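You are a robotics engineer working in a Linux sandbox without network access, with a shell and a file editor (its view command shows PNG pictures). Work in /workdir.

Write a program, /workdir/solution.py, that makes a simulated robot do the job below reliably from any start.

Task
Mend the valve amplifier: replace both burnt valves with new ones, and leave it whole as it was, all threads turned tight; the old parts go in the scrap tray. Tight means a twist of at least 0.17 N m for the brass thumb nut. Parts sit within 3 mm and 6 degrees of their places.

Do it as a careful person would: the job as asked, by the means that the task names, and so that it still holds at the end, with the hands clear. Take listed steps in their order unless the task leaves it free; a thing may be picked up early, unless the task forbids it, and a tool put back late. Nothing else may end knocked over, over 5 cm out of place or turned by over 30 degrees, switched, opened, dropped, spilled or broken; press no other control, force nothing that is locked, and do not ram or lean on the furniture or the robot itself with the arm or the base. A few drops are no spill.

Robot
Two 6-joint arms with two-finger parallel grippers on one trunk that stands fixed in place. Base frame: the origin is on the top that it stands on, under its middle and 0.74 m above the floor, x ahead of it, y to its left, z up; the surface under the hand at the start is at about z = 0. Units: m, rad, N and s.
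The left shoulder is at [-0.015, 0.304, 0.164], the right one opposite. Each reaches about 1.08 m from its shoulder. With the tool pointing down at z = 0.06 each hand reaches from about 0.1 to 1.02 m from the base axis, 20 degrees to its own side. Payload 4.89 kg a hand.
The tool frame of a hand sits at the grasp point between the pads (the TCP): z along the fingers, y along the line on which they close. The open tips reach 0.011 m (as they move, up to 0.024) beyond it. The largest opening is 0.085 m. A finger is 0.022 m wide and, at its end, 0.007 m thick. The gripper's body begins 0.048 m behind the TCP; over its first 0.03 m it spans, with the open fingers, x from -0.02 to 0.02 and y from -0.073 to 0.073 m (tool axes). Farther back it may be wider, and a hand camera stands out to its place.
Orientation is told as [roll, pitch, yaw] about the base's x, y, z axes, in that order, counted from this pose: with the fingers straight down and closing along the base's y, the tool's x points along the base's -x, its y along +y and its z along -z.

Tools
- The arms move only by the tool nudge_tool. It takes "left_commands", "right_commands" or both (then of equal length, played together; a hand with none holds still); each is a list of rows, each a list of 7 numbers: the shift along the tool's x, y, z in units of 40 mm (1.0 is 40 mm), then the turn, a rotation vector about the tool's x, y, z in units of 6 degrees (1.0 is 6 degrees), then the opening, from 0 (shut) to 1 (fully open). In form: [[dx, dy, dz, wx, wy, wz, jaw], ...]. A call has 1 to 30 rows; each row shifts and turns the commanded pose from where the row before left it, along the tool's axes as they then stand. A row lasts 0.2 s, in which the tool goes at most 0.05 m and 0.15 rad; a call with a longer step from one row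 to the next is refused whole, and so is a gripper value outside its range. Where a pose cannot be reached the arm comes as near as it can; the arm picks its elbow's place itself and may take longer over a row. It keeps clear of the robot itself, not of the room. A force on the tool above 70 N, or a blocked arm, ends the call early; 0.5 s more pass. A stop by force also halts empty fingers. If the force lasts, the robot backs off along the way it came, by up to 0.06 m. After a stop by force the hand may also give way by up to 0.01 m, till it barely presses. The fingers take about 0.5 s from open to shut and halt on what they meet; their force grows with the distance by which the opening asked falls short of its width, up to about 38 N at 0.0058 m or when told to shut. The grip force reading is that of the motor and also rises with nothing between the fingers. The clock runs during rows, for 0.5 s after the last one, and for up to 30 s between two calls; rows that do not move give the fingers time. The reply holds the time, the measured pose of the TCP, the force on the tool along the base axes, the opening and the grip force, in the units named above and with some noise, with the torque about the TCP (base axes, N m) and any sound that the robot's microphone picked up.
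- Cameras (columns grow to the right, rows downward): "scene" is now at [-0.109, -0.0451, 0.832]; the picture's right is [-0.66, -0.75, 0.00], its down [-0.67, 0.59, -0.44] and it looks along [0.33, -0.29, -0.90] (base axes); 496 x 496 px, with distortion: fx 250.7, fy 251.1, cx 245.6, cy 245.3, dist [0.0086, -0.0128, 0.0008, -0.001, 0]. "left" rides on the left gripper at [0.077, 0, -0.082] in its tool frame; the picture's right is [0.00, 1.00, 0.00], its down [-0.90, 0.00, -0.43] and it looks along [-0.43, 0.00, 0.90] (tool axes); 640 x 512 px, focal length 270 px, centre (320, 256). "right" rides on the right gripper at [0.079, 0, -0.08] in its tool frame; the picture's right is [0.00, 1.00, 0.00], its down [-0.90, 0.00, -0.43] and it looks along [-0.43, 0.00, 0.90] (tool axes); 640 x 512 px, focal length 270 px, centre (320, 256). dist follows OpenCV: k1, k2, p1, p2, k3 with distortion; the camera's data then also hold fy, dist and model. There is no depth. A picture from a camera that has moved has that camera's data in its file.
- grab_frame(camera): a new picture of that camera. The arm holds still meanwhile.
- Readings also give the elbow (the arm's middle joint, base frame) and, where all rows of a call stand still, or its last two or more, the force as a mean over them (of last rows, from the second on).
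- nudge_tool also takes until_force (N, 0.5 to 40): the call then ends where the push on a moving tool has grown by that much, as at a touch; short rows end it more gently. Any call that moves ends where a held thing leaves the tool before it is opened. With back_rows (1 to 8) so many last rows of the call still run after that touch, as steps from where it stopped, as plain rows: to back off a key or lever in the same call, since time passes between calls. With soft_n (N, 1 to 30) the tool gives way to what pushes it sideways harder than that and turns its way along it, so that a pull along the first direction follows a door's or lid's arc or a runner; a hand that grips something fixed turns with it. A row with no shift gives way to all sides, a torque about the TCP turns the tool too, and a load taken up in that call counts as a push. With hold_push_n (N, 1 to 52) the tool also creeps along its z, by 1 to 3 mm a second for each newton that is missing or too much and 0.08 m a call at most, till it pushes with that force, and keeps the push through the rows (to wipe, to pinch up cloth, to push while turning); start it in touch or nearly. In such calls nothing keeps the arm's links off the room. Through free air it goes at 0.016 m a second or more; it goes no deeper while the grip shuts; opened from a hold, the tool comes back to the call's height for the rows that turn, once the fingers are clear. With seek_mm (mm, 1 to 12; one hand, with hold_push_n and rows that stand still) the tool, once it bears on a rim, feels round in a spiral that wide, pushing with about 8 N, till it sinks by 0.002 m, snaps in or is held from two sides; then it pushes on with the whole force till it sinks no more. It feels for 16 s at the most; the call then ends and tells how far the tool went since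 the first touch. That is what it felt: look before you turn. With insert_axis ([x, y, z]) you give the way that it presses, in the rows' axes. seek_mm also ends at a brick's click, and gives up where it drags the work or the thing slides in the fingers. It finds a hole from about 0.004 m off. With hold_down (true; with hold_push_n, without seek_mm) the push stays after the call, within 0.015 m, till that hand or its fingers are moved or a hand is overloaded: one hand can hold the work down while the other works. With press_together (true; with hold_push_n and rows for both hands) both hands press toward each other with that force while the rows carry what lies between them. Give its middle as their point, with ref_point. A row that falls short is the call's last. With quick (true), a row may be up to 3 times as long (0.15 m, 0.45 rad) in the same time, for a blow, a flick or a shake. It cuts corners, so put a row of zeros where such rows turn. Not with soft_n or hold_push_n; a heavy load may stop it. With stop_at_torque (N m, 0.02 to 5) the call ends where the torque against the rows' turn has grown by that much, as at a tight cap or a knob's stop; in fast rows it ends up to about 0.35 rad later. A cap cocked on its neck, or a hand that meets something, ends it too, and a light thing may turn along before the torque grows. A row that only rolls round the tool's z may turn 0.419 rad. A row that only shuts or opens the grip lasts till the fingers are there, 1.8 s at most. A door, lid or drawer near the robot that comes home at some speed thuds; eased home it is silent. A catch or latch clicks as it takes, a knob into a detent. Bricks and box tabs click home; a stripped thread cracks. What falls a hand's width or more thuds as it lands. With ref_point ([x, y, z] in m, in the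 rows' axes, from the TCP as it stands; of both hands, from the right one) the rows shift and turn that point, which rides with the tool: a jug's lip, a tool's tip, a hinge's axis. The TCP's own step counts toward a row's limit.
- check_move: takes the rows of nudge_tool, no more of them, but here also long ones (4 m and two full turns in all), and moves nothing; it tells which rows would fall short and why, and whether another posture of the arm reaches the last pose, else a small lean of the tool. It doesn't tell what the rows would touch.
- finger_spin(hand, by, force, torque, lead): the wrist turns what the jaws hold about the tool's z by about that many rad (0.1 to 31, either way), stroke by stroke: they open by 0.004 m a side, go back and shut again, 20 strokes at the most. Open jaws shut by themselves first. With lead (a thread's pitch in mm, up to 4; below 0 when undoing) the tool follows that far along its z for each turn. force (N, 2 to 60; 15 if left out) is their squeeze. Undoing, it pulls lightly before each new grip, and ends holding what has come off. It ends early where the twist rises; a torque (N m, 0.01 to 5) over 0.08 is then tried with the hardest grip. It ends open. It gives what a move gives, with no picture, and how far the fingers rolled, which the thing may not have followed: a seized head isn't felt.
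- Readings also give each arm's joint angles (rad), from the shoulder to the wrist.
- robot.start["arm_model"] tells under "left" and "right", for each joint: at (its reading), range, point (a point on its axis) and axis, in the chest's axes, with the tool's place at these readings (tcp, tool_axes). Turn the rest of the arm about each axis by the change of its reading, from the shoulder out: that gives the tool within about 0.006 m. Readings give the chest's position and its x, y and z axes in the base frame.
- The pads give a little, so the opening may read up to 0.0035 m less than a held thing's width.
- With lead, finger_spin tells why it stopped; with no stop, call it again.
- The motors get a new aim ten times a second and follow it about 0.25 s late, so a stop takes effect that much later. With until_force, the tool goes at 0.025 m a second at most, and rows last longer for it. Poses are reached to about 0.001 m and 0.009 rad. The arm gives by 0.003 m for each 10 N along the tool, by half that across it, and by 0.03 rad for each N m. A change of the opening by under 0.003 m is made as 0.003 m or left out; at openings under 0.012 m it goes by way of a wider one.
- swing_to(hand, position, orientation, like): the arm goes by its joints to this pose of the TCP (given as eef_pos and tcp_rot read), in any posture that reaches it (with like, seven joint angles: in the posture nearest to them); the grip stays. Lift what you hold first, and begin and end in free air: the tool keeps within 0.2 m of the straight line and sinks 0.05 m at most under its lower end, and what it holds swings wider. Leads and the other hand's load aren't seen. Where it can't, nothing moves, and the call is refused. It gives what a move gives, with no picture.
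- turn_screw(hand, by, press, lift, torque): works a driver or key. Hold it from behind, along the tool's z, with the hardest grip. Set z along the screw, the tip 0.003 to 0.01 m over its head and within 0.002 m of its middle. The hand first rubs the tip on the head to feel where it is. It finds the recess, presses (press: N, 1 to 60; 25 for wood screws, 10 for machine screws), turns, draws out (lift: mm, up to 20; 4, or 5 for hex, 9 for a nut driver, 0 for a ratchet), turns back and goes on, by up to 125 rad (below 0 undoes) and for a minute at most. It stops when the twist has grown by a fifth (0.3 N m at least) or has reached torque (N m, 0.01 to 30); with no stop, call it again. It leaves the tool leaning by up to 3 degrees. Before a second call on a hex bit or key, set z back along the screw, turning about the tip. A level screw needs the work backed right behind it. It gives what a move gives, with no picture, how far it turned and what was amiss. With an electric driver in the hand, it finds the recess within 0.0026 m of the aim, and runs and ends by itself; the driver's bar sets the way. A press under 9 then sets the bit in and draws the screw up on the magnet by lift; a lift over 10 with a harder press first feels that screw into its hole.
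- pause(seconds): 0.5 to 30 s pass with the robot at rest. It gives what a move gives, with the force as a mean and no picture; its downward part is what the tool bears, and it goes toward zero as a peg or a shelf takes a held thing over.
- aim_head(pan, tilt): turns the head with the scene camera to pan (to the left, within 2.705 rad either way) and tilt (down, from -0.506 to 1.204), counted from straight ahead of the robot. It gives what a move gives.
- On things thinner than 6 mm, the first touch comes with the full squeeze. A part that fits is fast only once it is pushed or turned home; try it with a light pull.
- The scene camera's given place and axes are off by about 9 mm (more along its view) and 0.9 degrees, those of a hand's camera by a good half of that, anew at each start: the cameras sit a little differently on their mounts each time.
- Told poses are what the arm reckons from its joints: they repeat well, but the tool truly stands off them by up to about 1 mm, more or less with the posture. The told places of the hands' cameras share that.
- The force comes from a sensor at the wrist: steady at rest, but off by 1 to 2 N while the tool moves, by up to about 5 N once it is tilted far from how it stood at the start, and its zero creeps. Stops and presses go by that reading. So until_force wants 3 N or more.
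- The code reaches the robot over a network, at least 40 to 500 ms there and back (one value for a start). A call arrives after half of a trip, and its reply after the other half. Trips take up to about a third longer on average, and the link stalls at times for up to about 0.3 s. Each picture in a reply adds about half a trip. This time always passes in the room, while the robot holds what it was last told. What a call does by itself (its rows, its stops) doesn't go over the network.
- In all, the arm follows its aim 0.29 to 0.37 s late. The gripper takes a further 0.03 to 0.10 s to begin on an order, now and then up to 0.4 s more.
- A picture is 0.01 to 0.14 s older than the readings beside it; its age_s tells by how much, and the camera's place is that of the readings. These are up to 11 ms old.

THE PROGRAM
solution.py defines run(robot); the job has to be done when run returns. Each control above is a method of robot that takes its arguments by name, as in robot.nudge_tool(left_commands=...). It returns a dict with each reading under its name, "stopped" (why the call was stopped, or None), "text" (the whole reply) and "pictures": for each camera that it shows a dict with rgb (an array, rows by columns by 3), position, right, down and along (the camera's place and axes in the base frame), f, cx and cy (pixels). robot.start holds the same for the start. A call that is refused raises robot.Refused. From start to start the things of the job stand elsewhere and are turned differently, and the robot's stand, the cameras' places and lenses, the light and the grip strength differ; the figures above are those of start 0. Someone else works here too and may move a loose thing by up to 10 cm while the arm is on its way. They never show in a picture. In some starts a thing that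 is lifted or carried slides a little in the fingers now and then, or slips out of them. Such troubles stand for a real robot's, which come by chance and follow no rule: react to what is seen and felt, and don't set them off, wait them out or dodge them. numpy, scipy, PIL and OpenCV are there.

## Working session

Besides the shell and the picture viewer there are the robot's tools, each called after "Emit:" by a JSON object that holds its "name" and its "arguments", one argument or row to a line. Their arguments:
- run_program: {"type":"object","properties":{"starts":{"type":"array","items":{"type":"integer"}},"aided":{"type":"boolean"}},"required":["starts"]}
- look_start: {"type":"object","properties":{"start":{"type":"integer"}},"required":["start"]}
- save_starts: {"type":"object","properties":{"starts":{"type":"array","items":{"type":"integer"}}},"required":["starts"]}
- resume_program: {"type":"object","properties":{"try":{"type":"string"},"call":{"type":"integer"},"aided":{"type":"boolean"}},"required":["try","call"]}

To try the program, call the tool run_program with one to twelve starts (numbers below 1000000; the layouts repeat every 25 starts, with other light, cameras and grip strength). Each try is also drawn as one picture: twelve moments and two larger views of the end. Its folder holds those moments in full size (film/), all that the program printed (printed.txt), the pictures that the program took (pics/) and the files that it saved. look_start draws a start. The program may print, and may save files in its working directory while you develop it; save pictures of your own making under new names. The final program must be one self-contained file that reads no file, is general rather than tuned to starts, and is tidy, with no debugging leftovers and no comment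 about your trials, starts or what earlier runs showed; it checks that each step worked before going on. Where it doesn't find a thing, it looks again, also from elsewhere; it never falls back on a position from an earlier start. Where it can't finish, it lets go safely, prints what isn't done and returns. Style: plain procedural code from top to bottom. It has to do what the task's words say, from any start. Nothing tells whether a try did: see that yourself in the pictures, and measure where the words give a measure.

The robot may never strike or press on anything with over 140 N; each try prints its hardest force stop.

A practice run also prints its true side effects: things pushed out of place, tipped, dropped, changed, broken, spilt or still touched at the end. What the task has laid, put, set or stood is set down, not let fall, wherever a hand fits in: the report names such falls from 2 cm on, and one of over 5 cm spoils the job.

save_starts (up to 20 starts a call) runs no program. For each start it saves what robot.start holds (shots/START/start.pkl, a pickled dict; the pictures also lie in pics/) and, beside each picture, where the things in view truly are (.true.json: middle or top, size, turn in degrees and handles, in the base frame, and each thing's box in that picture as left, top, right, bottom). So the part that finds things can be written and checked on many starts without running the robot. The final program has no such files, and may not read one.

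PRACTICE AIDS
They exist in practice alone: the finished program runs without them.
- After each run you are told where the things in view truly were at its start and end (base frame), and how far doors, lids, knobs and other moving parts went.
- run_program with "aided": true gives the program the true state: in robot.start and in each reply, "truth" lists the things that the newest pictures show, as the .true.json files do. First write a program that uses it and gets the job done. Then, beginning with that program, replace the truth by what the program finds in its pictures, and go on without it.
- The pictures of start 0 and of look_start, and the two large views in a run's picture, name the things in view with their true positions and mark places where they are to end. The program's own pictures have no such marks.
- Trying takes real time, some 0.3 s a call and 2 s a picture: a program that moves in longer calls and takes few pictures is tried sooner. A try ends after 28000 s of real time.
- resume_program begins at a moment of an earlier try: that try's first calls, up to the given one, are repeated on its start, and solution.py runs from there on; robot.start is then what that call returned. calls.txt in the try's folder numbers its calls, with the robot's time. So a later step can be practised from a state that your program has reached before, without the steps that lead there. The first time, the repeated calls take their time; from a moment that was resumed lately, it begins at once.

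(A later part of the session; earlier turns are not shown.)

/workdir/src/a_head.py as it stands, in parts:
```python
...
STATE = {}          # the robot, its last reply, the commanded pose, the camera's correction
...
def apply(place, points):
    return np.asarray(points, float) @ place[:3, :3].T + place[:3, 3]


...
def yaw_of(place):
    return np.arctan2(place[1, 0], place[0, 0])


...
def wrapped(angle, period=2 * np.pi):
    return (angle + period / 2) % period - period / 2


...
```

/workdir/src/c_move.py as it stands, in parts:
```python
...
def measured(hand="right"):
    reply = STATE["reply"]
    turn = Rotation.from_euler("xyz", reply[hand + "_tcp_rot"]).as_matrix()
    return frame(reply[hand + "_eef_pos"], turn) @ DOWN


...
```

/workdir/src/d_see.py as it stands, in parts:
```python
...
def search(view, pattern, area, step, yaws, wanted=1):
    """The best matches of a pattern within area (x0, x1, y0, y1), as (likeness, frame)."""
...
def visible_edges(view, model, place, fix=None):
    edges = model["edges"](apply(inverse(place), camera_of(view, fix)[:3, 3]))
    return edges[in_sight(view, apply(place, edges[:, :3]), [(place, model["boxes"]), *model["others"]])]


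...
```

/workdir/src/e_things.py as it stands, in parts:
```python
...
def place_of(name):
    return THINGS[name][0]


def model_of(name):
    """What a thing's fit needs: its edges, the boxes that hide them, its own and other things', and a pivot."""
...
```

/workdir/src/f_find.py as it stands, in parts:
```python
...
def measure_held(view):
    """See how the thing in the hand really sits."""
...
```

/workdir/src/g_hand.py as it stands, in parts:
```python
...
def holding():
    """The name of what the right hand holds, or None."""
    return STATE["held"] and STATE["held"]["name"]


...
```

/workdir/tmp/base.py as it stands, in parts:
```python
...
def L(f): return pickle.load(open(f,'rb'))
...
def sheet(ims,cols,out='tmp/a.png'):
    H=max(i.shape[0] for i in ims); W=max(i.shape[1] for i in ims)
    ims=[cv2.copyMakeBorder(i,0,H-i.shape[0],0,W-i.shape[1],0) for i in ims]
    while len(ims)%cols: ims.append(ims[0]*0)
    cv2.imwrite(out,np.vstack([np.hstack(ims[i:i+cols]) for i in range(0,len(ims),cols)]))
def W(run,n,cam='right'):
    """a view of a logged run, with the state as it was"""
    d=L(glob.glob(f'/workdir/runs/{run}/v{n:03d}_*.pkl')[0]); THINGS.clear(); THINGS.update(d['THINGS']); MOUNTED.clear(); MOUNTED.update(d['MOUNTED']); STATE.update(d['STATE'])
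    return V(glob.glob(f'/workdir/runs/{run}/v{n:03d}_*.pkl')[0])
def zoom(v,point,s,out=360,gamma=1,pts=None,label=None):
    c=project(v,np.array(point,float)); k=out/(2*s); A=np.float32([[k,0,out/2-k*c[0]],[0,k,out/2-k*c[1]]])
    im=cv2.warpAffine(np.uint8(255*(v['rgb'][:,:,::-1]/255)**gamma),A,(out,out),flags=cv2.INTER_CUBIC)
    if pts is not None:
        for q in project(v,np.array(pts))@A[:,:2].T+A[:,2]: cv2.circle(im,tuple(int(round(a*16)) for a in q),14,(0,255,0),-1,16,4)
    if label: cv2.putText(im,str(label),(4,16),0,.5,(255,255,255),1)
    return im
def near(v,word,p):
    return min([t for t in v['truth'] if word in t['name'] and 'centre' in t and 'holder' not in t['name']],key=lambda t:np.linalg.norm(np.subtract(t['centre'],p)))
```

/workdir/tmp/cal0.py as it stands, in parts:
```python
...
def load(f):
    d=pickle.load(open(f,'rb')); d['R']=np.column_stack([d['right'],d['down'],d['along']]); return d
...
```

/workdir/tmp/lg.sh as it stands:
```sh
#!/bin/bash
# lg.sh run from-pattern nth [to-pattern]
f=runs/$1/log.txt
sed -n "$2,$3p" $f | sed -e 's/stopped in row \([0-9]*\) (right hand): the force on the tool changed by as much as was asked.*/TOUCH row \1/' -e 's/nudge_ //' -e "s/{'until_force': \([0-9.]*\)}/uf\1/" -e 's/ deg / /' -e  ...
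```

```bash
cd /workdir && cat tmp/base.py; python3 - <<'EOF'
import pickle
d=pickle.load(open('runs/018_start14/v034_right.pkl','rb'))
for t in d['truth']: print(t)
EOF
for s in 1 6 9 14 3 8 15; do echo start $s; tmp/lg.sh 018_start$s 1 2000 200 | grep -E "plug_in/(seat_on/lower/slide .* uf4|slide .* uf25|line_up/look PIC|take_back/measure_pins)" | cut -c1-170; done
```

```text
import pickle,glob,os,sys,time
for f in ('a_head','b_arm','c_move','d_see','e_things','f_find','g_hand','h_job'):
    if os.path.exists(f'/workdir/src/{f}.py'): exec(open(f'/workdir/src/{f}.py').read())
np.set_printoptions(precision=4,suppress=True,linewidth=200)
STATE['fix']=np.eye(4); STATE['held']=None
def L(f): return pickle.load(open(f,'rb'))
def V(f):
    d=L(f); STATE['reply']=d['read']; v=view_of(d,'scene' not in f and 'left' not in f); v['truth']=d['truth']; v['name']=f; v['tool']=measured(); v['read']=d['read']; return v
def TR(s):
    T=[]
    for f in glob.glob(f'/workdir/sv/{s}/*.pkl'):
        for t in L(f)['truth']:
            if 'centre' in t and not any(t['name']==o['name'] and np.linalg.norm(np.subtract(t['centre'],o['centre']))<.015 for o in T): T.append(t)
    return T
def amp_true(T):
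    c=[t for t in T if t['name']=='valve cage'][0]; return flat(*c['centre'][:2],0,np.radians(c['yaw']))
def show(views,sc=1,crop=None,cols=2,out='tmp/a.png',dev=True):
    ims=[]; k=0; found,miss,trust=STATE['dev']
    for v in views:
        im=cv2.resize(np.uint8(v['rgb'][:,:,::-1]*(0.6+0.4*v['open'][...,None])),None,fx=sc,fy=sc,interpolation=cv2.INTER_CUBIC); k=0
        for w,pts,px,n,st in found:
            if w is v:
                for p,nn,m,t in zip(px,n,miss[k:],trust[k:]):
                    q=(p+nn*m+.5)*sc-.5; cv2.circle(im,tuple(int(round(a*16)) for a in q),16,(0,255,0) if abs(m)<1.3 and t>.1 else (0,0,255),-1,16,4)
            k+=len(pts)
        if crop: im=im[int(crop[1]*sc):int(crop[3]*sc),int(crop[0]*sc):int(crop[2]*sc)]
        ims.append(im)
    if out is None: return ims
    sheet(ims,cols,out)
def sheet(ims,cols,out='tmp/a.png'):
    H=max(i.shape[0] for i in ims); W=max(i.shape[1] for i in ims)
    ims=[cv2.copyMakeBorder(i,0,H-i.shape[0],0,W-i.shape[1],0) for i in ims]
    while len(ims)%cols: ims.append(ims[0]*0)
    cv2.imwrite(out,np.vstack([np.hstack(ims[i:i+cols]) for i in range(0,len(ims),cols)]))
def W(run,n,cam='right'):
    """a view of a logged run, with the state as it was"""
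    d=L(glob.glob(f'/workdir/runs/{run}/v{n:03d}_*.pkl')[0]); THINGS.clear(); THINGS.update(d['THINGS']); MOUNTED.clear(); MOUNTED.update(d['MOUNTED']); STATE.update(d['STATE'])
    return V(glob.glob(f'/workdir/runs/{run}/v{n:03d}_*.pkl')[0])
def zoom(v,point,s,out=360,gamma=1,pts=None,label=None):
    c=project(v,np.array(point,float)); k=out/(2*s); A=np.float32([[k,0,out/2-k*c[0]],[0,k,out/2-k*c[1]]])
    im=cv2.warpAffine(np.uint8(255*(v['rgb'][:,:,::-1]/255)**gamma),A,(out,out),flags=cv2.INTER_CUBIC)
    if pts is not None:
        for q in project(v,np.array(pts))@A[:,:2].T+A[:,2]: cv2.circle(im,tuple(int(round(a*16)) for a in q),14,(0,255,0),-1,16,4)
    if label: cv2.putText(im,str(label),(4,16),0,.5,(255,255,255),1)
    return im
def near(v,word,p):
    return min([t for t in v['truth'] if word in t['name'] and 'centre' in t and 'holder' not in t['name']],key=lambda t:np.linalg.norm(np.subtract(t['centre'],p)))
{'name': 'valve amplifier', 'centre': [0.354, -0.534, 0.086], 'size': [0.24, 0.184, 0.171], 'yaw': -92.0, 'tilt': 0, 'foot_top_z': [0.0, 0.171]}
{'name': 'valve retainer bar', 'centre': [0.06, -0.674, 0.006], 'size': [0.176, 0.02, 0.012], 'yaw': 15.0, 'tilt': 0, 'foot_top_z': [0.0, 0.012]}
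{'name': 'valve cage', 'centre': [0.22, -0.153, 0.062], 'size': [0.19, 0.054, 0.124], 'yaw': 180.0, 'tilt': 0, 'foot_top_z': [0.0, 0.124]}
{'name': 'valve', 'centre': [0.327, -0.488, 0.124], 'size': [0.032, 0.032, 0.082], 'yaw': 80.0, 'tilt': 2, 'foot_top_z': [0.083, 0.166]}
{'name': 'valve', 'centre': [0.326, -0.533, 0.099], 'size': [0.032, 0.032, 0.082], 'yaw': -92.0, 'tilt': 0, 'foot_top_z': [0.058, 0.14]}
{'name': 'valve', 'centre': [0.328, -0.795, 0.015], 'size': [0.032, 0.032, 0.082], 'yaw': -66.0, 'tilt': 93, 'foot_top_z': [-0.01, 0.04]}
{'name': 'brass thumb nut', 'centre': [0.421, -0.364, 0.007], 'size': [0.025, 0.025, 0.013], 'yaw': -120.0, 'tilt': 0, 'foot_top_z': [0.0, 0.013]}
{'name': 'scrap tray', 'top': [0.298, -0.284, 0.004], 'size': [0.104, 0.144], 'yaw': -90.0}
{'name': 'amplifier leaflet', 'centre': [0.585, -0.475, 0.233], 'size': [0.42, 0.193, 0.265], 'yaw': -90.0, 'tilt': 0, 'foot_top_z': [0.1, 0.365]}
{'name': 'scrap tray', 'centre': [0.298, -0.284, 0.016], 'size': [0.11, 0.15, 0.032], 'yaw': -90.0, 'tilt': 0, 'foot_top_z': [0.0, 0.032]}
{'name': 'valve holder', 'centre': [0.267, -0.724, 0.011], 'size': [0.06, 0.14, 0.022], 'yaw': -92.0, 'tilt': 0, 'foot_top_z': [0.0, 0.022]}
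{'name': 'capstan sleeve', 'centre': [0.301, 0.05, 0.009], 'size': [0.015, 0.015, 0.017], 'yaw': -90.0, 'tilt': 0, 'foot_top_z': [0.0, 0.017]}
{'name': 'pinch roller', 'centre': [0.301, -0.015, 0.009], 'size': [0.029, 0.029, 0.017], 'yaw': -90.0, 'tilt': 0, 'foot_top_z': [0.0, 0.017]}
{'name': 'roller cap', 'centre': [0.246, 0.05, 0.006], 'size': [0.016, 0.016, 0.011], 'yaw': -90.0, 'tilt': 0, 'foot_top_z': [0.0, 0.011]}
{'name': 'guide roller', 'centre': [0.361, 0.05, 0.009], 'size': [0.024, 0.024, 0.017], 'yaw': -90.0, 'tilt': 0, 'foot_top_z': [0.0, 0.017]}
{'name': 'roller cap', 'centre': [0.246, -0.01, 0.006], 'size': [0.016, 0.016, 0.011], 'yaw': -90.0, 'tilt': 0, 'foot_top_z': [0.0, 0.011]}
start 1
 fit plug_in/take_back/measure_pins share 0.81 n 96 [-0.2 -0.2 2.1] [ 1. -0.5 -0.2] at [ 0.3392 -0.0377 0.3767] -83.3
179 plug_in/line_up/look PICTURE v032
183 plug_in/line_up/look PICTURE v033
186 plug_in/seat_on/lower/slide 23 uf4 t=787.4 r p=[0.1919, -0.6149, 0.1418] rpy=[0.022, -0.056, -1.49] F=[-0.7, -0.6, -1.3] gap=0.0284 TOUCH row 5
192 plug_in/seat_on/lower/slide 23 uf4 t=794.4 r p=[0.1918, -0.6133, 0.1419] rpy=[0.035, -0.056, -1.492] F=[-0.2, -0.1, -0.9] gap=0.0284 TOUCH row 4
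198 plug_in/seat_on/lower/slide 22 uf4 t=801.4 r p=[0.1927, -0.6129, 0.1419] rpy=[0.03, -0.037, -1.492] F=[-1.3, -0.7, -1.1] gap=0.0284 TOUCH row 4
204 plug_in/seat_on/lower/slide 22 uf4 t=808.8 r p=[0.1907, -0.6115, 0.1418] rpy=[0.035, -0.062, -1.494] F=[-0.9, 0.0, -1.0] gap=0.0284 TOUCH row 4
210 plug_in/seat_on/lower/slide 22 uf4 t=816.0 r p=[0.191, -0.6111, 0.142] rpy=[0.016, -0.058, -1.488] F=[-1.4, -0.1, -0.3] gap=0.0284 TOUCH row 4
216 plug_in/seat_on/lower/slide 22 uf4 t=823.0 r p=[0.1915, -0.6095, 0.1419] rpy=[0.03, -0.067, -1.489] F=[-0.5, -0.6, 0.0] gap=0.0284 TOUCH row 3
222 plug_in/seat_on/lower/slide 22 uf4 t=830.4 r p=[0.192, -0.6118, 0.1417] rpy=[0.028, -0.052, -1.497] F=[-0.9, -0.3, -0.3] gap=0.0284 TOUCH row 4
228 plug_in/seat_on/lower/slide 22 uf4 t=837.7 r p=[0.1901, -0.6089, 0.1415] rpy=[0.032, -0.061, -1.491] F=[-1.3, -0.2, -0.2] gap=0.0284 TOUCH row 4
234 plug_in/seat_on/lower/slide 22 uf4 t=846.2 r p=[0.1904, -0.6085, 0.14] rpy=[0.005, 0.002, -1.489] F=[-0.1, -0.6, -1.0] gap=0.0284 TOUCH row 8
240 plug_in/seat_on/lower/slide 22 uf4 t=854.4 r p=[0.1923, -0.6053, 0.1414] rpy=[-0.004, -0.004, -1.489] F=[-1.7, -0.5, -0.8] gap=0.0284 TOUCH row 8
246 plug_in/seat_on/lower/slide 23 uf4 t=863.0 r p=[0.1921, -0.6067, 0.1403] rpy=[-0.012, -0.017, -1.489] F=[-4.6, -0.6, -0.3] gap=0.0284 TOUCH row 10
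247 plug_in/slide 24 uf25 t=868.1 r p=[0.1919, -0.6067, 0.1296] rpy=[-0.007, -0.018, -1.492] F=[-6.4, 0.8, 0.5] gap=0.0284 TOUCH row 21
 fit plug_in/take_back/measure_pins share 0.80 n 96 [ 0.2 -0.1 3.8] [ 1.1 -1.3 -0.1] at [ 0.3389 -0.0381 0.3749] -83.8
301 plug_in/line_up/look PICTURE v050
305 plug_in/line_up/look PICTURE v051
308 plug_in/seat_on/lower/slide 23 uf4 t=1004.1 r p=[0.1985, -0.6931, 0.1408] rpy=[-0.017, 0.0, -1.492] F=[-1.3, 0.0, -1.0] gap=0.0281 TOUCH row 11
309 plug_in/slide 23 uf25 t=1007.1 r p=[0.1983, -0.6933, 0.1406] rpy=[-0.014, 0.0, -1.483] F=[-1.4, -0.2, 0.9] gap=0.0281 TOUCH row 11
start 6
 fit plug_in/take_back/measure_pins share 0.79 n 96 [ 0.3 -0.1 -2.1] [ 0.1 -1. -0.2] at [ 0.3405 -0.0368 0.3808] -91.2
179 plug_in/line_up/look PICTURE v032
183 plug_in/line_up/look PICTURE v033
186 plug_in/seat_on/lower/slide 22 uf4 t=797.6 r p=[0.1939, -0.149, 0.1377] rpy=[0.005, -0.021, 1.45] F=[0.1, 0.6, -0.1] gap=0.0284 TOUCH row 15
187 plug_in/slide 19 uf25 t=802.7 r p=[0.194, -0.1478, 0.1288] rpy=[0.005, -0.023, 1.45] F=[-0.3, 3.2, 0.4] gap=0.0284 TOUCH row 19
 fit plug_in/take_back/measure_pins share 0.84 n 96 [-0.2 -0.5 -1.7] [-0.2 -1. 1.2] at [ 0.3399 -0.036 0.3804] -84.9
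240 plug_in/line_up/look PICTURE v040
244 plug_in/line_up/look PICTURE v041
247 plug_in/seat_on/lower/slide 23 uf4 t=933.8 r p=[0.1834, -0.2387, 0.1407] rpy=[0.007, -0.005, 1.459] F=[-0.2, 0.2, -0.1] gap=0.0284 TOUCH row 11
248 plug_in/slide 23 uf25 t=939.0 r p=[0.1829, -0.238, 0.1302] rpy=[-0.002, -0.002, 1.461] F=[-0.2, 1.4, 0.8] gap=0.0284 TOUCH row 21
start 9
 fit plug_in/take_back/measure_pins share 0.89 n 96 [-0.2 -0.1 4.5] [ 1.5 -0.6 1.3] at [ 0.337 -0.036 0.3739] -69.5
181 plug_in/line_up/look PICTURE v032
185 plug_in/line_up/look PICTURE v033
188 plug_in/seat_on/lower/slide 23 uf4 t=813.0 r p=[0.206, -0.1608, 0.1369] rpy=[-0.015, -0.003, 1.305] F=[-0.2, -1.6, 0.4] gap=0.0285 TOUCH row 14
189 plug_in/slide 20 uf25 t=817.5 r p=[0.2063, -0.1599, 0.1278] rpy=[-0.01, -0.002, 1.304] F=[-0.9, -1.3, 1.1] gap=0.0285 TOUCH row 20
 fit plug_in/take_back/measure_pins share 0.81 n 96 [-0.2 -0.3 0.7] [ 1.6 -4.9 1.7] at [ 0.3392 -0.0385 0.378 ] -90.2
227 plug_in/line_up/look PICTURE v038
231 plug_in/line_up/look PICTURE v039
234 plug_in/seat_on/lower/slide 23 uf4 t=902.0 r p=[0.1818, -0.2468, 0.1379] rpy=[-0.019, -0.018, 1.3] F=[-1.0, -1.2, 0.4] gap=0.0285 TOUCH row 12
235 plug_in/slide 21 uf25 t=906.8 r p=[0.1826, -0.2457, 0.1284] rpy=[-0.012, -0.016, 1.3] F=[1.5, 0.1, 1.1] gap=0.0285 TOUCH row 21
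start 14
 fit plug_in/take_back/measure_pins share 0.85 n 96 [ 0.1 -0.7 0.7] [ 0.1 -0.2 0.3] at [ 0.3392 -0.0368 0.3778] -72.0
185 plug_in/line_up/look PICTURE v033
189 plug_in/line_up/look PICTURE v034
192 plug_in/seat_on/lower/slide 23 uf4 t=824.9 r p=[0.3271, -0.4871, 0.1388] rpy=[0.005, -0.024, -1.607] F=[0.3, -0.4, 0.5] gap=0.028 TOUCH row 10
193 plug_in/slide 23 uf25 t=827.5 r p=[0.327, -0.487, 0.1387] rpy=[0.0, -0.021, -1.606] F=[1.3, -0.6, 0.3] gap=0.028 TOUCH row 9
 fit plug_in/take_back/measure_pins share 0.84 n 96 [-0.1 -0.6 1.5] [-1. 2.6 0.2] at [ 0.3398 -0.0357 0.3771] -67.7
233 plug_in/line_up/look PICTURE v039
237 plug_in/line_up/look PICTURE v040
240 plug_in/seat_on/lower/slide 22 uf4 t=937.7 r p=[0.3236, -0.5764, 0.1409] rpy=[0.01, -0.011, -1.604] F=[0.2, -0.5, 0.6] gap=0.0284 TOUCH row 11
241 plug_in/slide 23 uf25 t=943.0 r p=[0.3237, -0.5767, 0.1297] rpy=[0.011, -0.016, -1.588] F=[1.1, -1.0, 1.3] gap=0.0284 TOUCH row 22
start 3
 fit plug_in/take_back/measure_pins share 0.86 n 96 [ 0.2 -0.3 2.6] [-0.1 0.6 -0.7] at [ 0.3401 -0.0373 0.3758] -71.0
177 plug_in/line_up/look PICTURE v031
181 plug_in/line_up/look PICTURE v032
184 plug_in/seat_on/lower/slide 23 uf4 t=730.2 r p=[0.1882, -0.1014, 0.1388] rpy=[0.009, -0.014, 1.63] F=[0.9, 1.4, 1.1] gap=0.0284 TOUCH row 13
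185 plug_in/slide 21 uf25 t=735.2 r p=[0.188, -0.1018, 0.1285] rpy=[0.007, -0.019, 1.637] F=[0.7, 4.1, 1.1] gap=0.0284 TOUCH row 21
start 8
 fit plug_in/take_back/measure_pins share 0.79 n 96 [ 0.5 -0.3 0.3] [ 2.1 -3.1 0.3] at [ 0.3391 -0.0382 0.3786] -69.0
275 plug_in/line_up/look PICTURE v056
279 plug_in/line_up/look PICTURE v057
282 plug_in/seat_on/lower/slide 23 uf4 t=950.7 r p=[0.1633, -0.0954, 0.1371] rpy=[-0.007, -0.012, 2.109] F=[0.4, 0.4, 0.4] gap=0.0285 TOUCH row 12
283 plug_in/slide 21 uf25 t=955.4 r p=[0.1631, -0.0948, 0.1278] rpy=[-0.007, -0.012, 2.112] F=[-0.7, -0.5, 1.5] gap=0.0285 TOUCH row 20
 fit plug_in/take_back/measure_pins share 0.70 n 96 [ 0.1 -0.1 0. ] [ 2.9 -2.3 0.1] at [ 0.3395 -0.0378 0.3778] -52.7
321 plug_in/line_up/look PICTURE v062
325 plug_in/line_up/look PICTURE v063
328 plug_in/seat_on/lower/slide 23 uf4 t=1047.6 r p=[0.21, -0.1719, 0.1382] rpy=[0.011, -0.052, 2.11] F=[0.1, 0.5, 0.6] gap=0.0285 TOUCH row 11
329 plug_in/slide 23 uf25 t=1052.6 r p=[0.2103, -0.1725, 0.1279] rpy=[0.009, -0.06, 2.108] F=[-0.1, -0.5, 1.5] gap=0.0285 TOUCH row 21
start 15
 fit plug_in/take_back/measure_pins share 0.73 n 96 [-0.2 -0.3 -1.1] [1.7 0.9 0.2] at [ 0.3393 -0.036 0.3803] -68.0
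215 plug_in/line_up/look PICTURE v041
219 plug_in/line_up/look PICTURE v042
222 plug_in/seat_on/lower/slide 23 uf4 t=935.6 r p=[0.2358, -0.2153, 0.144] rpy=[-0.024, 0.056, -1.025] F=[-0.6, -0.4, 1.4] gap=0.0285 TOUCH row 15
223 plug_in/slide 19 uf25 t=938.7 r p=[0.2359, -0.215, 0.1439] rpy=[-0.023, 0.052, -1.025] F=[-0.5, -0.6, 1.9] gap=0.0285 TOUCH row 11
 fit plug_in/take_back/measure_pins share 0.68 n 96 [-0.2 -0.1 1.1] [1.2 0.8 1. ] at [ 0.3407 -0.0382 0.3767] -84.4
320 plug_in/line_up/look PICTURE v066
324 plug_in/line_up/look PICTURE v067
327 plug_in/seat_on/lower/slide 23 uf4 t=1203.4 r p=[0.2821, -0.2884, 0.1398] rpy=[-0.033, -0.016, -1.014] F=[-0.7, -0.2, 1.2] gap=0.0285 TOUCH row 13
328 plug_in/slide 22 uf25 t=1208.4 r p=[0.2824, -0.2887, 0.13] rpy=[-0.026, -0.013, -1.01] F=[-0.3, -1.2, 2.5] gap=0.0285 TOUCH row 21
```

```bash
cd /workdir && cat > tmp/t30.py <<'EOF'
exec(open('/workdir/tmp/base.py').read())
import re
for run in sys.argv[1:]:
    print(run)
    for f in sorted(glob.glob(f'runs/{run}/v*_right.pkl')):
        d=L(f)
        if not d['where'].startswith('plug_in') or not any(w in d['where'] for w in ('line_up','seat_on','take_back')): continue
        n=int(re.search(r'v(\d+)_',f).group(1)); v=W(run,n)
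        name=holding() or STATE['left holds']
        est=measured()@STATE['held']['grip'] if holding() else place_of(name)
        c=apply(est,(0,0,.041)); t=near(v,'valve',c)
        cand=[t for t in v['truth'] if t['name']=='valve' and 'centre' in t]
        if not cand: print(n,'none'); continue
        t=min(cand,key=lambda t:np.linalg.norm(t['centre']-c))
        s=f"{n} {d['where'][8:22]:14s} prior err {((c-t['centre'])*1e3).round(1)} yaw {np.degrees(yaw_of(est)):.0f} tilt {np.degrees(np.arccos(est[2,2])):.1f} | true yaw {t['yaw']} tilt {t['tilt']} dyaw {wrapped(np.degrees(yaw_of(est))-t['yaw'],90):.0f}"
        if holding():
            measure_held(v); est=measured()@STATE['held']['grip']; c=apply(est,(0,0,.041))
            s+=f" | post err {((c-t['centre'])*1e3).round(1)} tilt {np.degrees(np.arccos(est[2,2])):.1f} grip {STATE['held']['grip'][:3,3]*1e3}"
        print(s)
EOF
python3 tmp/t30.py 018_start{1,6,9,14,3,8,15} 2>&1 | cut -c1-220
```

```text
018_start1
30 take_back/look prior err [0.4 1.  0.8] yaw -57 tilt 166.1 | true yaw -83.0 tilt 165 dyaw 26
31 take_back/look prior err [-0.8 -0.3 -0. ] yaw 149 tilt 1.2 | true yaw -30.0 tilt 1 dyaw -1
32 line_up/look   prior err [-0.8  0.7  0.3] yaw -85 tilt 0.4 | true yaw 95.0 tilt 2 dyaw -0 | post err [-1.2  4.7  3.4] tilt 1.9 grip [ 5.7132 -1.033  67.8734]
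33 line_up/look   prior err [-1.6  8.9  4.2] yaw -86 tilt 0.1 | true yaw 95.0 tilt 5 dyaw -1 | post err [-1.1  4.6  9.3] tilt 1.5 grip [ 4.9917 -0.7909 61.9036]
34 seat_on/look   prior err [-1.3  9.2  4.7] yaw -85 tilt 0.1 | true yaw 95.0 tilt 5 dyaw -0 | post err [-1.5  7.9  6.1] tilt 0.9 grip [ 9.1677 -1.9773 65.393 ]
35 seat_on/look   prior err [-1.6  8.1  6. ] yaw -86 tilt 0.3 | true yaw 94.0 tilt 5 dyaw 0 | post err [-1.5  6.6  5.3] tilt 0.9 grip [ 7.0142 -1.8086 66.1643]
36 seat_on/look   prior err [-1.4  6.5  5. ] yaw -85 tilt 0.2 | true yaw 95.0 tilt 4 dyaw -0 | post err [-1.   5.  12.3] tilt 1.2 grip [ 6.053  -1.0968 58.886 ]
37 seat_on/look   prior err [-0.3  5.2 12.6] yaw -85 tilt 0.6 | true yaw 96.0 tilt 5 dyaw -1 | post err [-0.3  5.2 12.6] tilt 0.6 grip [ 6.053  -1.0968 58.886 ]
38 seat_on/look   prior err [-0.4  4.8 12.7] yaw -85 tilt 0.2 | true yaw 95.0 tilt 4 dyaw -0 | post err [-0.4  4.8 12.7] tilt 0.2 grip [ 6.053  -1.0968 58.886 ]
39 seat_on/look   prior err [-0.5  5.1 12.7] yaw -85 tilt 0.1 | true yaw 95.0 tilt 4 dyaw -0 | post err [-0.5  5.1 12.7] tilt 0.1 grip [ 6.053  -1.0968 58.886 ]
40 seat_on/look   prior err [-1.1  4.2 12.4] yaw -85 tilt 0.3 | true yaw 95.0 tilt 2 dyaw -0 | post err [-1.1  4.2 12.4] tilt 0.3 grip [ 6.053  -1.0968 58.886 ]
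41 seat_on/look   prior err [-0.7  5.2 12.4] yaw -85 tilt 0.1 | true yaw 95.0 tilt 3 dyaw -0 | post err [0.5 1.2 2.2] tilt 3.7 grip [ 0.0656  0.4676 69.3135]
42 seat_on/look   prior err [ 0.5 -0.   2. ] yaw -85 tilt 0.0 | true yaw 95.0 tilt 2 dyaw -0 | post err [ 0.5 -0.6  1.2] tilt 0.3 grip [-0.3654  0.47   70.1201]
43 seat_on/look   prior err [ 0.6 -0.2  1.6] yaw -85 tilt 0.2 | true yaw 95.0 tilt 1 dyaw -0 | post err [ 0.8 -0.2  0.9] tilt 0.9 grip [ 0.3624  0.7766 70.9083]
48 take_back/look prior err [0.8 1.2 2.6] yaw -57 tilt 166.4 | true yaw -83.0 tilt 166 dyaw 26
49 take_back/look prior err [-0.4 -0.7  1.1] yaw 150 tilt 1.7 | true yaw -31.0 tilt 0 dyaw 1
50 line_up/look   prior err [0.1 0.8 1.5] yaw -86 tilt 0.2 | true yaw 86.0 tilt 1 dyaw 8 | post err [ 1.1 -1.  -0.4] tilt 0.5 grip [-1.9805  1.0642 72.1671]
51 line_up/look   prior err [ 1.  -1.3 -5.1] yaw -85 tilt 0.3 | true yaw 86.0 tilt 1 dyaw 9 | post err [ 1.2 -1.7 -1.3] tilt 0.5 grip [-2.9423  1.1688 72.8291]
018_start6
30 take_back/look prior err [-0.2 -0.2 -2. ] yaw -57 tilt 166.2 | true yaw -91.0 tilt 166 dyaw 34
31 take_back/look prior err [-0.6 -0.1  2. ] yaw 157 tilt 1.2 | true yaw -22.0 tilt 0 dyaw -1
32 line_up/look   prior err [-0.2 -0.   1.3] yaw 84 tilt 0.1 | true yaw -97.0 tilt 1 dyaw 1 | post err [ 0.2  1.2 -0.4] tilt 0.9 grip [-0.7454  0.1381 71.1471]
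33 line_up/look   prior err [-0.6  1.5 -4.4] yaw 84 tilt 0.0 | true yaw -97.0 tilt 2 dyaw 1 | post err [-0.2  1.6 -2.5] tilt 0.6 grip [-1.5607  0.1108 72.9858]
38 take_back/look prior err [ 0.5 -0.5 -2.2] yaw -57 tilt 166.2 | true yaw -85.0 tilt 166 dyaw 28
39 take_back/look prior err [0.2 0.2 1.5] yaw 151 tilt 1.1 | true yaw -29.0 tilt 1 dyaw -0
40 line_up/look   prior err [-1.3 -3.6  2.4] yaw 84 tilt 0.3 | true yaw -96.0 tilt 1 dyaw -0 | post err [-1.   0.2  0.5] tilt 1.3 grip [-4.7064  0.4036 71.8127]
41 line_up/look   prior err [-1.   3.1 -3.8] yaw 83 tilt 0.1 | true yaw -97.0 tilt 2 dyaw 0 | post err [-0.6  1.5 -0.9] tilt 2.7 grip [-4.8693 -0.203  72.4126]
018_start9
30 take_back/look prior err [ 1.4 -1.3  4.2] yaw -57 tilt 166.3 | true yaw -70.0 tilt 167 dyaw 13
31 take_back/look prior err [-0.1 -0.4 -0.9] yaw 135 tilt 1.6 | true yaw -45.0 tilt 1 dyaw 0
32 line_up/look   prior err [0.2 0.4 0.2] yaw 75 tilt 0.3 | true yaw -105.0 tilt 1 dyaw -0 | post err [ 0.4  0.5 -0.6] tilt 0.9 grip [-0.0754  0.3662 70.849 ]
33 line_up/look   prior err [-0.4  1.9 -2.4] yaw 75 tilt 0.2 | true yaw -105.0 tilt 1 dyaw -0 | post err [ 0.3  1.4 -1.1] tilt 1.0 grip [-0.5646  0.8911 71.0074]
36 take_back/look prior err [-0.3 -1.6  0.5] yaw -57 tilt 166.1 | true yaw -90.0 tilt 169 dyaw 33
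37 take_back/look prior err [0.4 0.2 0.1] yaw 155 tilt 5.1 | true yaw -25.0 tilt 5 dyaw 0
38 line_up/look   prior err [0.3 0.2 0.5] yaw 75 tilt 0.3 | true yaw -105.0 tilt 1 dyaw -0 | post err [ 0.3  0.4 -0.2] tilt 1.0 grip [-0.2713  0.6153 70.5369]
39 line_up/look   prior err [ 0.7  1.7 -3.2] yaw 75 tilt 0.2 | true yaw -105.0 tilt 1 dyaw -0 | post err [ 0.2  0.9 -0.9] tilt 1.5 grip [-0.3998  0.4931 70.9462]
018_start14
31 take_back/look prior err [ 0.4 -0.4  0.6] yaw -57 tilt 166.1 | true yaw -72.0 tilt 166 dyaw 15
32 take_back/look prior err [ 0.3 -0.1 -0.5] yaw 138 tilt 0.2 | true yaw -43.0 tilt 0 dyaw 1
33 line_up/look   prior err [-0.7  0.3 -0.3] yaw -92 tilt 0.2 | true yaw 81.0 tilt 0 dyaw 7 | post err [-0.4 -0.1  0.1] tilt 1.0 grip [-0.1092  0.1688 69.5031]
34 line_up/look   prior err [ 0.4 -1.2 -2.2] yaw -92 tilt 0.2 | true yaw 80.0 tilt 2 dyaw 8 | post err [ 0.2 -1.6 -0.3] tilt 0.5 grip [-0.5539  0.5842 70.0004]
37 take_back/look prior err [0.9 1.4 0.8] yaw -57 tilt 166.3 | true yaw -68.0 tilt 164 dyaw 11
38 take_back/look prior err [1.1 0.  1.6] yaw 134 tilt 2.6 | true yaw -47.0 tilt 2 dyaw 1
39 line_up/look   prior err [0.3 0.8 1.1] yaw -92 tilt 0.1 | true yaw 86.0 tilt 1 dyaw 2 | post err [ 0.3  0.1 -0.3] tilt 1.1 grip [ 0.335  -0.266  71.6545]
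40 line_up/look   prior err [-0.4 -0.3 -2.2] yaw -92 tilt 0.2 | true yaw 87.0 tilt 2 dyaw 1 | post err [ 0.2 -1.1 -0.1] tilt 1.4 grip [-0.6975 -0.2118 72.6607]
018_start3
29 take_back/look prior err [ 1.4 -0.5  1.7] yaw -57 tilt 166.1 | true yaw -71.0 tilt 166 dyaw 14
30 take_back/look prior err [ 0.3 -1.5  0.6] yaw 137 tilt 0.6 | true yaw -43.0 tilt 1 dyaw -0
31 line_up/look   prior err [ 1.  -0.8  1.3] yaw 93 tilt 0.1 | true yaw -87.0 tilt 0 dyaw 0 | post err [ 1.   0.1 -0.4] tilt 0.7 grip [-0.6522 -0.5479 71.3218]
32 line_up/look   prior err [ 1.6  0.3 -5.2] yaw 93 tilt 0.1 | true yaw -87.0 tilt 2 dyaw 0 | post err [ 1.6  0.8 -1.9] tilt 0.5 grip [-1.8614 -0.7329 72.0601]
018_start8
54 take_back/look prior err [-0.6 -0.9  0.8] yaw -57 tilt 166.3 | true yaw -69.0 tilt 168 dyaw 12
55 take_back/look prior err [ 0.1 -0.  -1.8] yaw 134 tilt 3.6 | true yaw -46.0 tilt 3 dyaw -0
56 line_up/look   prior err [ 0.5 -0.5 -1.6] yaw 121 tilt 0.2 | true yaw -58.0 tilt 1 dyaw -1 | post err [-0.3  0.4 -0.8] tilt 1.5 grip [ 0.2665  0.9592 70.466 ]
57 line_up/look   prior err [ 0.1  0.6 -0.6] yaw 121 tilt 0.2 | true yaw -59.0 tilt 1 dyaw -0 | post err [-0.5  1.2 -0.5] tilt 0.8 grip [-1.1288  0.8826 70.4281]
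60 take_back/look prior err [-0.7 -2.2 -0.1] yaw -57 tilt 166.1 | true yaw -54.0 tilt 168 dyaw -3
61 take_back/look prior err [ 0.1 -0.9 -0.8] yaw 118 tilt 3.8 | true yaw -62.0 tilt 6 dyaw -0
62 line_up/look   prior err [ 0.1 -1.1 -0. ] yaw 121 tilt 0.1 | true yaw -59.0 tilt 3 dyaw 0 | post err [ 0.4 -1.7  1.2] tilt 1.9 grip [ 1.4485  0.413  68.8527]
63 line_up/look   prior err [ 0.1 -2.2  1. ] yaw 121 tilt 0.5 | true yaw -58.0 tilt 1 dyaw -1 | post err [-0.6 -0.3 -0.2] tilt 0.5 grip [ 0.8416  0.1479 69.8475]
018_start15
39 take_back/look prior err [ 0.5 -0.9 -1.7] yaw -57 tilt 166.0 | true yaw -69.0 tilt 167 dyaw 12
40 take_back/look prior err [ 0.3 -1.3  2.9] yaw 134 tilt 1.8 | true yaw -47.0 tilt 1 dyaw 1
41 line_up/look   prior err [-2.6  1.7  3.7] yaw -58 tilt 0.2 | true yaw 120.0 tilt 2 dyaw 2 | post err [-1.7  1.8  2.2] tilt 1.4 grip [-0.6588  0.9399 71.317 ]
42 line_up/look   prior err [-0.1  2.2  0. ] yaw -59 tilt 0.2 | true yaw 120.0 tilt 3 dyaw 1 | post err [ 0.2 -0.5 -5.3] tilt 2.5 grip [-5.7331  1.3705 79.0095]
64 take_back/look prior err [-0.5  2.2  0.1] yaw -57 tilt 166.2 | true yaw -84.0 tilt 166 dyaw 27
65 take_back/look prior err [-0.2 -1.  -0.1] yaw 150 tilt 2.1 | true yaw -30.0 tilt 0 dyaw 0
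66 line_up/look   prior err [-0.9  0.   1.8] yaw -59 tilt 0.3 | true yaw 121.0 tilt 2 dyaw 0 | post err [-0.1 -0.2  0.6] tilt 1.6 grip [-0.7748  1.167  71.6636]
67 line_up/look   prior err [ 0.   1.4 -2.8] yaw -58 tilt 0.3 | true yaw 121.0 tilt 2 dyaw 1 | post err [ 1.2 -0.6 -0.3] tilt 1.2 grip [-2.419   1.6538 72.7758]
```

```bash
cd /workdir && cat > tmp/t31.py <<'EOF'
exec(open('/workdir/tmp/base.py').read())
ims=[]
for run,n in [('018_start1',32),('018_start1',33),('018_start15',41),('018_start15',42),('018_start6',40),('018_start6',41),('018_start14',33),('018_start14',34)]:
    v=W(run,n); est=measured()@STATE['held']['grip']; m=model_of(holding())
    e=visible_edges(v,m,est)
    ims.append(zoom(v,apply(est,(0,0,.04)),70,400,0.7,apply(est,e[:,:3]),f'{run} {n}'))
sheet(ims,4)
EOF
python3 tmp/t31.py
```

```text
(no output)
```

View /workdir/tmp/a.png

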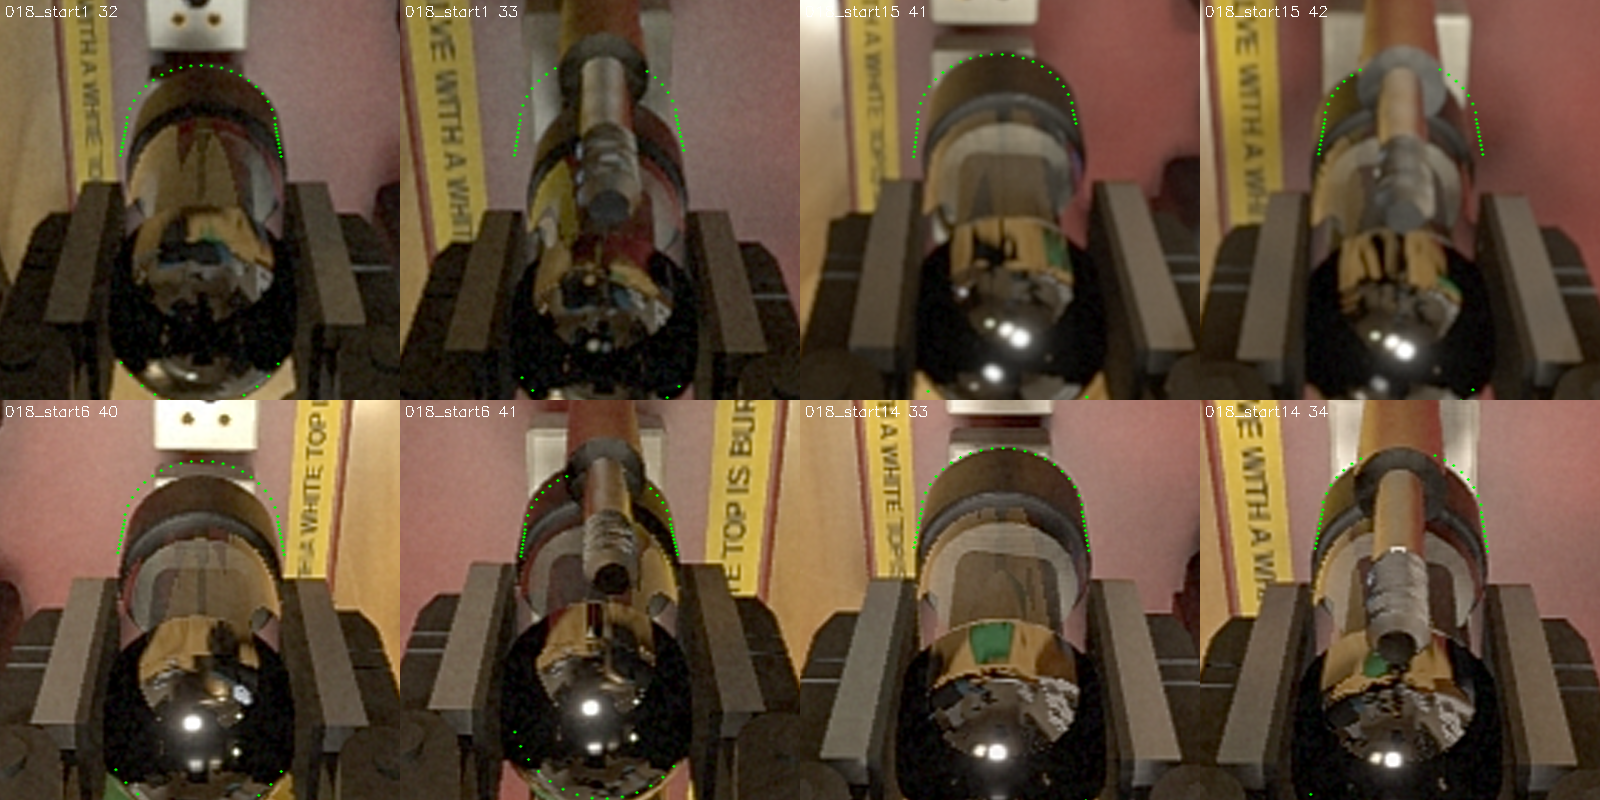

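```bash
cd /workdir && tmp/lg.sh 018_start9 428 446 200; echo; tmp/lg.sh 018_start3 266 292 200; echo; tmp/lg.sh 018_start15 340 372 200
```

```text
== tighten_nut ('nut 0',) cpu 31
313 tighten_nut/take/close_in/travel 11 t=1027.6 r p=[0.3906, -0.1333, 0.0926] rpy=[-0.002, -0.002, -0.784] F=[0.7, -1.8, 0.4] gap=0.041 
315 tighten_nut/take/close_in/look PICTURE v051
 matches nut 0 []
316 tighten_nut/take/close_in/find/views_of/travel 13 t=1032.3 r p=[0.4051, -0.1203, 0.2063] rpy=[0.0, -0.004, 0.718] F=[-0.4, -1.6, -0.7] gap=0.041 
318 tighten_nut/take/close_in/find/views_of/look PICTURE v052
 matches nut 0 [(0.93, [0.39, -0.134]), (0.72, [0.39, -0.133]), (0.5, [0.341, -0.137])]
 fit tighten_nut/take/close_in/find/locate/measure share 1.00 n 44 [ 0.2 -0.8 0. ] [0. 0. 0.] at [ 0.3903 -0.1334 0. ] 135.0
 fit tighten_nut/take/close_in/find/locate/measure share 1.00 n 44 [-0.2 -0.3 0. ] [0. 0. 0.] at [ 0.3903 -0.1334 0. ] 135.0
 fit tighten_nut/take/close_in/find/locate/measure share 0.35 n 10 [10.2 2.3 0. ] [0. 0. 0.] at [ 0.3319 -0.1315 0. ] 135.0
319 tighten_nut/take/close_in/travel 13 t=1037.0 r p=[0.3903, -0.1337, 0.0917] rpy=[-0.004, 0.005, -0.785] F=[0.6, -1.7, 0.1] gap=0.041 
321 tighten_nut/take/close_in/look PICTURE v053
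 matches nut 0 []
322 tighten_nut/take/close_in/find/views_of/travel 13 t=1041.6 r p=[0.4047, -0.1201, 0.2066] rpy=[-0.002, -0.005, 0.709] F=[0.9, -1.5, -0.2] gap=0.041 
324 tighten_nut/take/close_in/find/views_of/look PICTURE v054

== plug_in ('spare 1', 'valve 2') cpu 29
189 plug_in/take/close_in/travel 19 t=744.8 r p=[0.2304, -0.3253, 0.0886] rpy=[0.272, -0.536, 2.569] F=[0.0, 0.9, 0.3] gap=0.0548 
191 plug_in/take/close_in/look PICTURE v033
 matches holder []
 matches spare 1 []
192 plug_in/take/close_in/find/views_of/travel 20 t=751.0 r p=[0.2092, -0.3206, 0.2176] rpy=[0.0, 0.0, 0.585] F=[1.0, 0.5, -0.4] gap=0.0548 
194 plug_in/take/close_in/find/views_of/look PICTURE v034
 matches spare 1 [(0.76, [0.196, -0.336]), (0.67, [0.177, -0.291])]
 fit plug_in/take/close_in/find/locate/measure share 1.00 n 47 [-0. -0.5 0.2] [-5.5 0. 0. ] at [ 0.1964 -0.336 0.0174] -53.2
 fit plug_in/take/close_in/find/locate/measure share 0.56 n 34 [ 0. -2.9 -2.5] [-4. 0. -0.] at [ 0.1372 -0.2626 0.0175] 126.8
 fit plug_in/take/close_in/find/locate/measure share 0.21 n 70 [0. 2.9 4.2] [ 4.8 -0. 0. ] at [ 0.1802 -0.2948 0.0172] 92.9
195 plug_in/take/close_in/travel 19 t=758.1 r p=[0.2299, -0.3238, 0.0875] rpy=[0.255, -0.536, 2.581] F=[0.4, 1.4, 1.1] gap=0.0548 
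197 plug_in/take/close_in/look PICTURE v035
 matches holder []
 matches spare 1 []
198 plug_in/take/close_in/find/views_of/travel 19 t=764.1 r p=[0.2087, -0.3193, 0.2171] rpy=[-0.003, 0.002, 0.599] F=[0.6, 0.0, 0.1] gap=0.0548 
200 plug_in/take/close_in/find/views_of/look PICTURE v036
 matches spare 1 [(0.82, [0.201, -0.335]), (0.62, [0.165, -0.312]), (0.55, [0.247, -0.277])]
 fit plug_in/take/close_in/find/locate/measure share 1.00 n 49 [-0. 3. 2.] [ 0.3 -0. -0. ] at [ 0.197 -0.3359 0.0173] -46.7
 fit plug_in/take/close_in/find/locate/measure share 0.58 n 36 [ 0. -11.8 -2.4] [-10.8 0. 0. ] at [ 0.1272 -0.2748 0.0175] 133.3
 fit plug_in/take/close_in/find/locate/measure share 0.49 n 39 [0. 2.7 3.6] [-1.3 -0. 0. ] at [ 0.1591 -0.2654 0.0172] 174.5
201 plug_in/take/close_in/travel 19 t=771.3 r p=[0.2311, -0.3233, 0.0878] rpy=[0.258, -0.536, 2.581] F=[-0.1, 1.4, 0.8] gap=0.0548 

== plug_in ('spare 1', 'valve 2') cpu 107
227 plug_in/take/close_in/travel 23 t=949.1 r p=[0.2151, -0.5774, 0.0948] rpy=[-0.222, 0.0, 3.049] F=[-0.9, -1.0, 1.3] gap=0.0395 
229 plug_in/take/close_in/look PICTURE v043
 matches holder [(0.61, [0.248, -0.48]), (0.6, [0.259, -0.505])]
 fit plug_in/take/close_in/locate/measure share 0.97 n 88 [-0.1 -2.4 0. ] [ 0. 0. -2.8] at [ 0.246 -0.4796 0. ] -90.5
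 fit plug_in/take/close_in/locate/measure share 0.37 n 78 [-0.1 -1.4 0. ] [0. 0. 3.3] at [ 0.2575 -0.5057 0. ] -42.7
 matches spare 1 [(0.66, [0.266, -0.584]), (0.51, [0.225, -0.559])]
 fit plug_in/take/close_in/locate/measure share 0.57 n 84 [ 0. -1.9 -2.1] [ 1.3 -0. -0. ] at [ 0.2691 -0.5826 0.0175] -21.6
 fit plug_in/take/close_in/locate/measure share 0.35 n 84 [ 0. -6.2 6.3] [-10. -0. -0.] at [ 0.1845 -0.5578 0.0171] 158.4
 fit plug_in/take/close_in/locate/measure share 0.24 n 84 [0. 5. 2.4] [3.2 0. 0. ] at [ 0.2297 -0.5563 0.0173] 139.2
230 plug_in/take/close_in/travel 3 t=953.4 r p=[0.2092, -0.5767, 0.095] rpy=[-0.218, 0.0, 2.746] F=[-0.7, -0.6, 1.1] gap=0.0395 
232 plug_in/take/close_in/look PICTURE v044
 matches holder [(0.66, [0.249, -0.479])]
 fit plug_in/take/close_in/locate/measure share 0.99 n 82 [ 0.1 -2.9 0. ] [ 0. 0. -0.5] at [ 0.2459 -0.4793 0. ] -90.6
 matches spare 1 [(0.62, [0.274, -0.58]), (0.53, [0.237, -0.591])]
 fit plug_in/take/close_in/locate/measure share 0.39 n 84 [-0. -1.6 5.1] [ 0.5 -0. -0. ] at [ 0.2687 -0.5774 0.0172] -9.1
 fit plug_in/take/close_in/locate/measure share 0.40 n 84 [0. 7.3 1.7] [ 1.6 -0. -0. ] at [ 0.1855 -0.5583 0.0173] 170.9
 fit plug_in/take/close_in/locate/measure share 0.20 n 84 [ 0. -0. 6.] [ 0.4 0. -0. ] at [ 0.2604 -0.5083 0.0171] 74.5
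233 plug_in/take/close_in/find/views_of/travel 25 t=961.8 r p=[0.2777, -0.5923, 0.2168] rpy=[0.001, -0.005, -0.667] F=[-0.4, -0.2, 0.6] gap=0.0395 
235 plug_in/take/close_in/find/views_of/look PICTURE v045
 matches spare 1 [(0.9, [0.271, -0.579]), (0.67, [0.138, -0.549]), (0.64, [0.224, -0.576])]
 fit plug_in/take/close_in/find/locate/measure share 0.86 n 84 [ 0. 4. -0.1] [ 1.3 0. -0. ] at [ 0.2692 -0.5828 0.0174] -21.0
 fit plug_in/take/close_in/find/locate/measure share 0.47 n 86 [0. 4.1 0.6] [ 9.1 0. -0. ] at [ 0.1866 -0.5425 0.0174] 159.0
 fit plug_in/take/close_in/find/locate/measure share 0.38 n 86 [ 0. -0.5 -3.9] [ 2.5 -0. 0. ] at [ 0.1373 -0.5457 0.0176] 96.2
236 plug_in/take/close_in/travel 25 t=970.4 r p=[0.2086, -0.5775, 0.0961] rpy=[-0.221, 0.0, 2.754] F=[-0.1, -0.4, 1.6] gap=0.0395 
238 plug_in/take/close_in/look PICTURE v046
 matches holder [(0.66, [0.25, -0.48])]
 fit plug_in/take/close_in/locate/measure share 0.99 n 83 [-0.4 -3.7 0. ] [ 0. 0. -0.4] at [ 0.2462 -0.4797 0. ] -90.5
 matches spare 1 [(0.59, [0.268, -0.584])]
```

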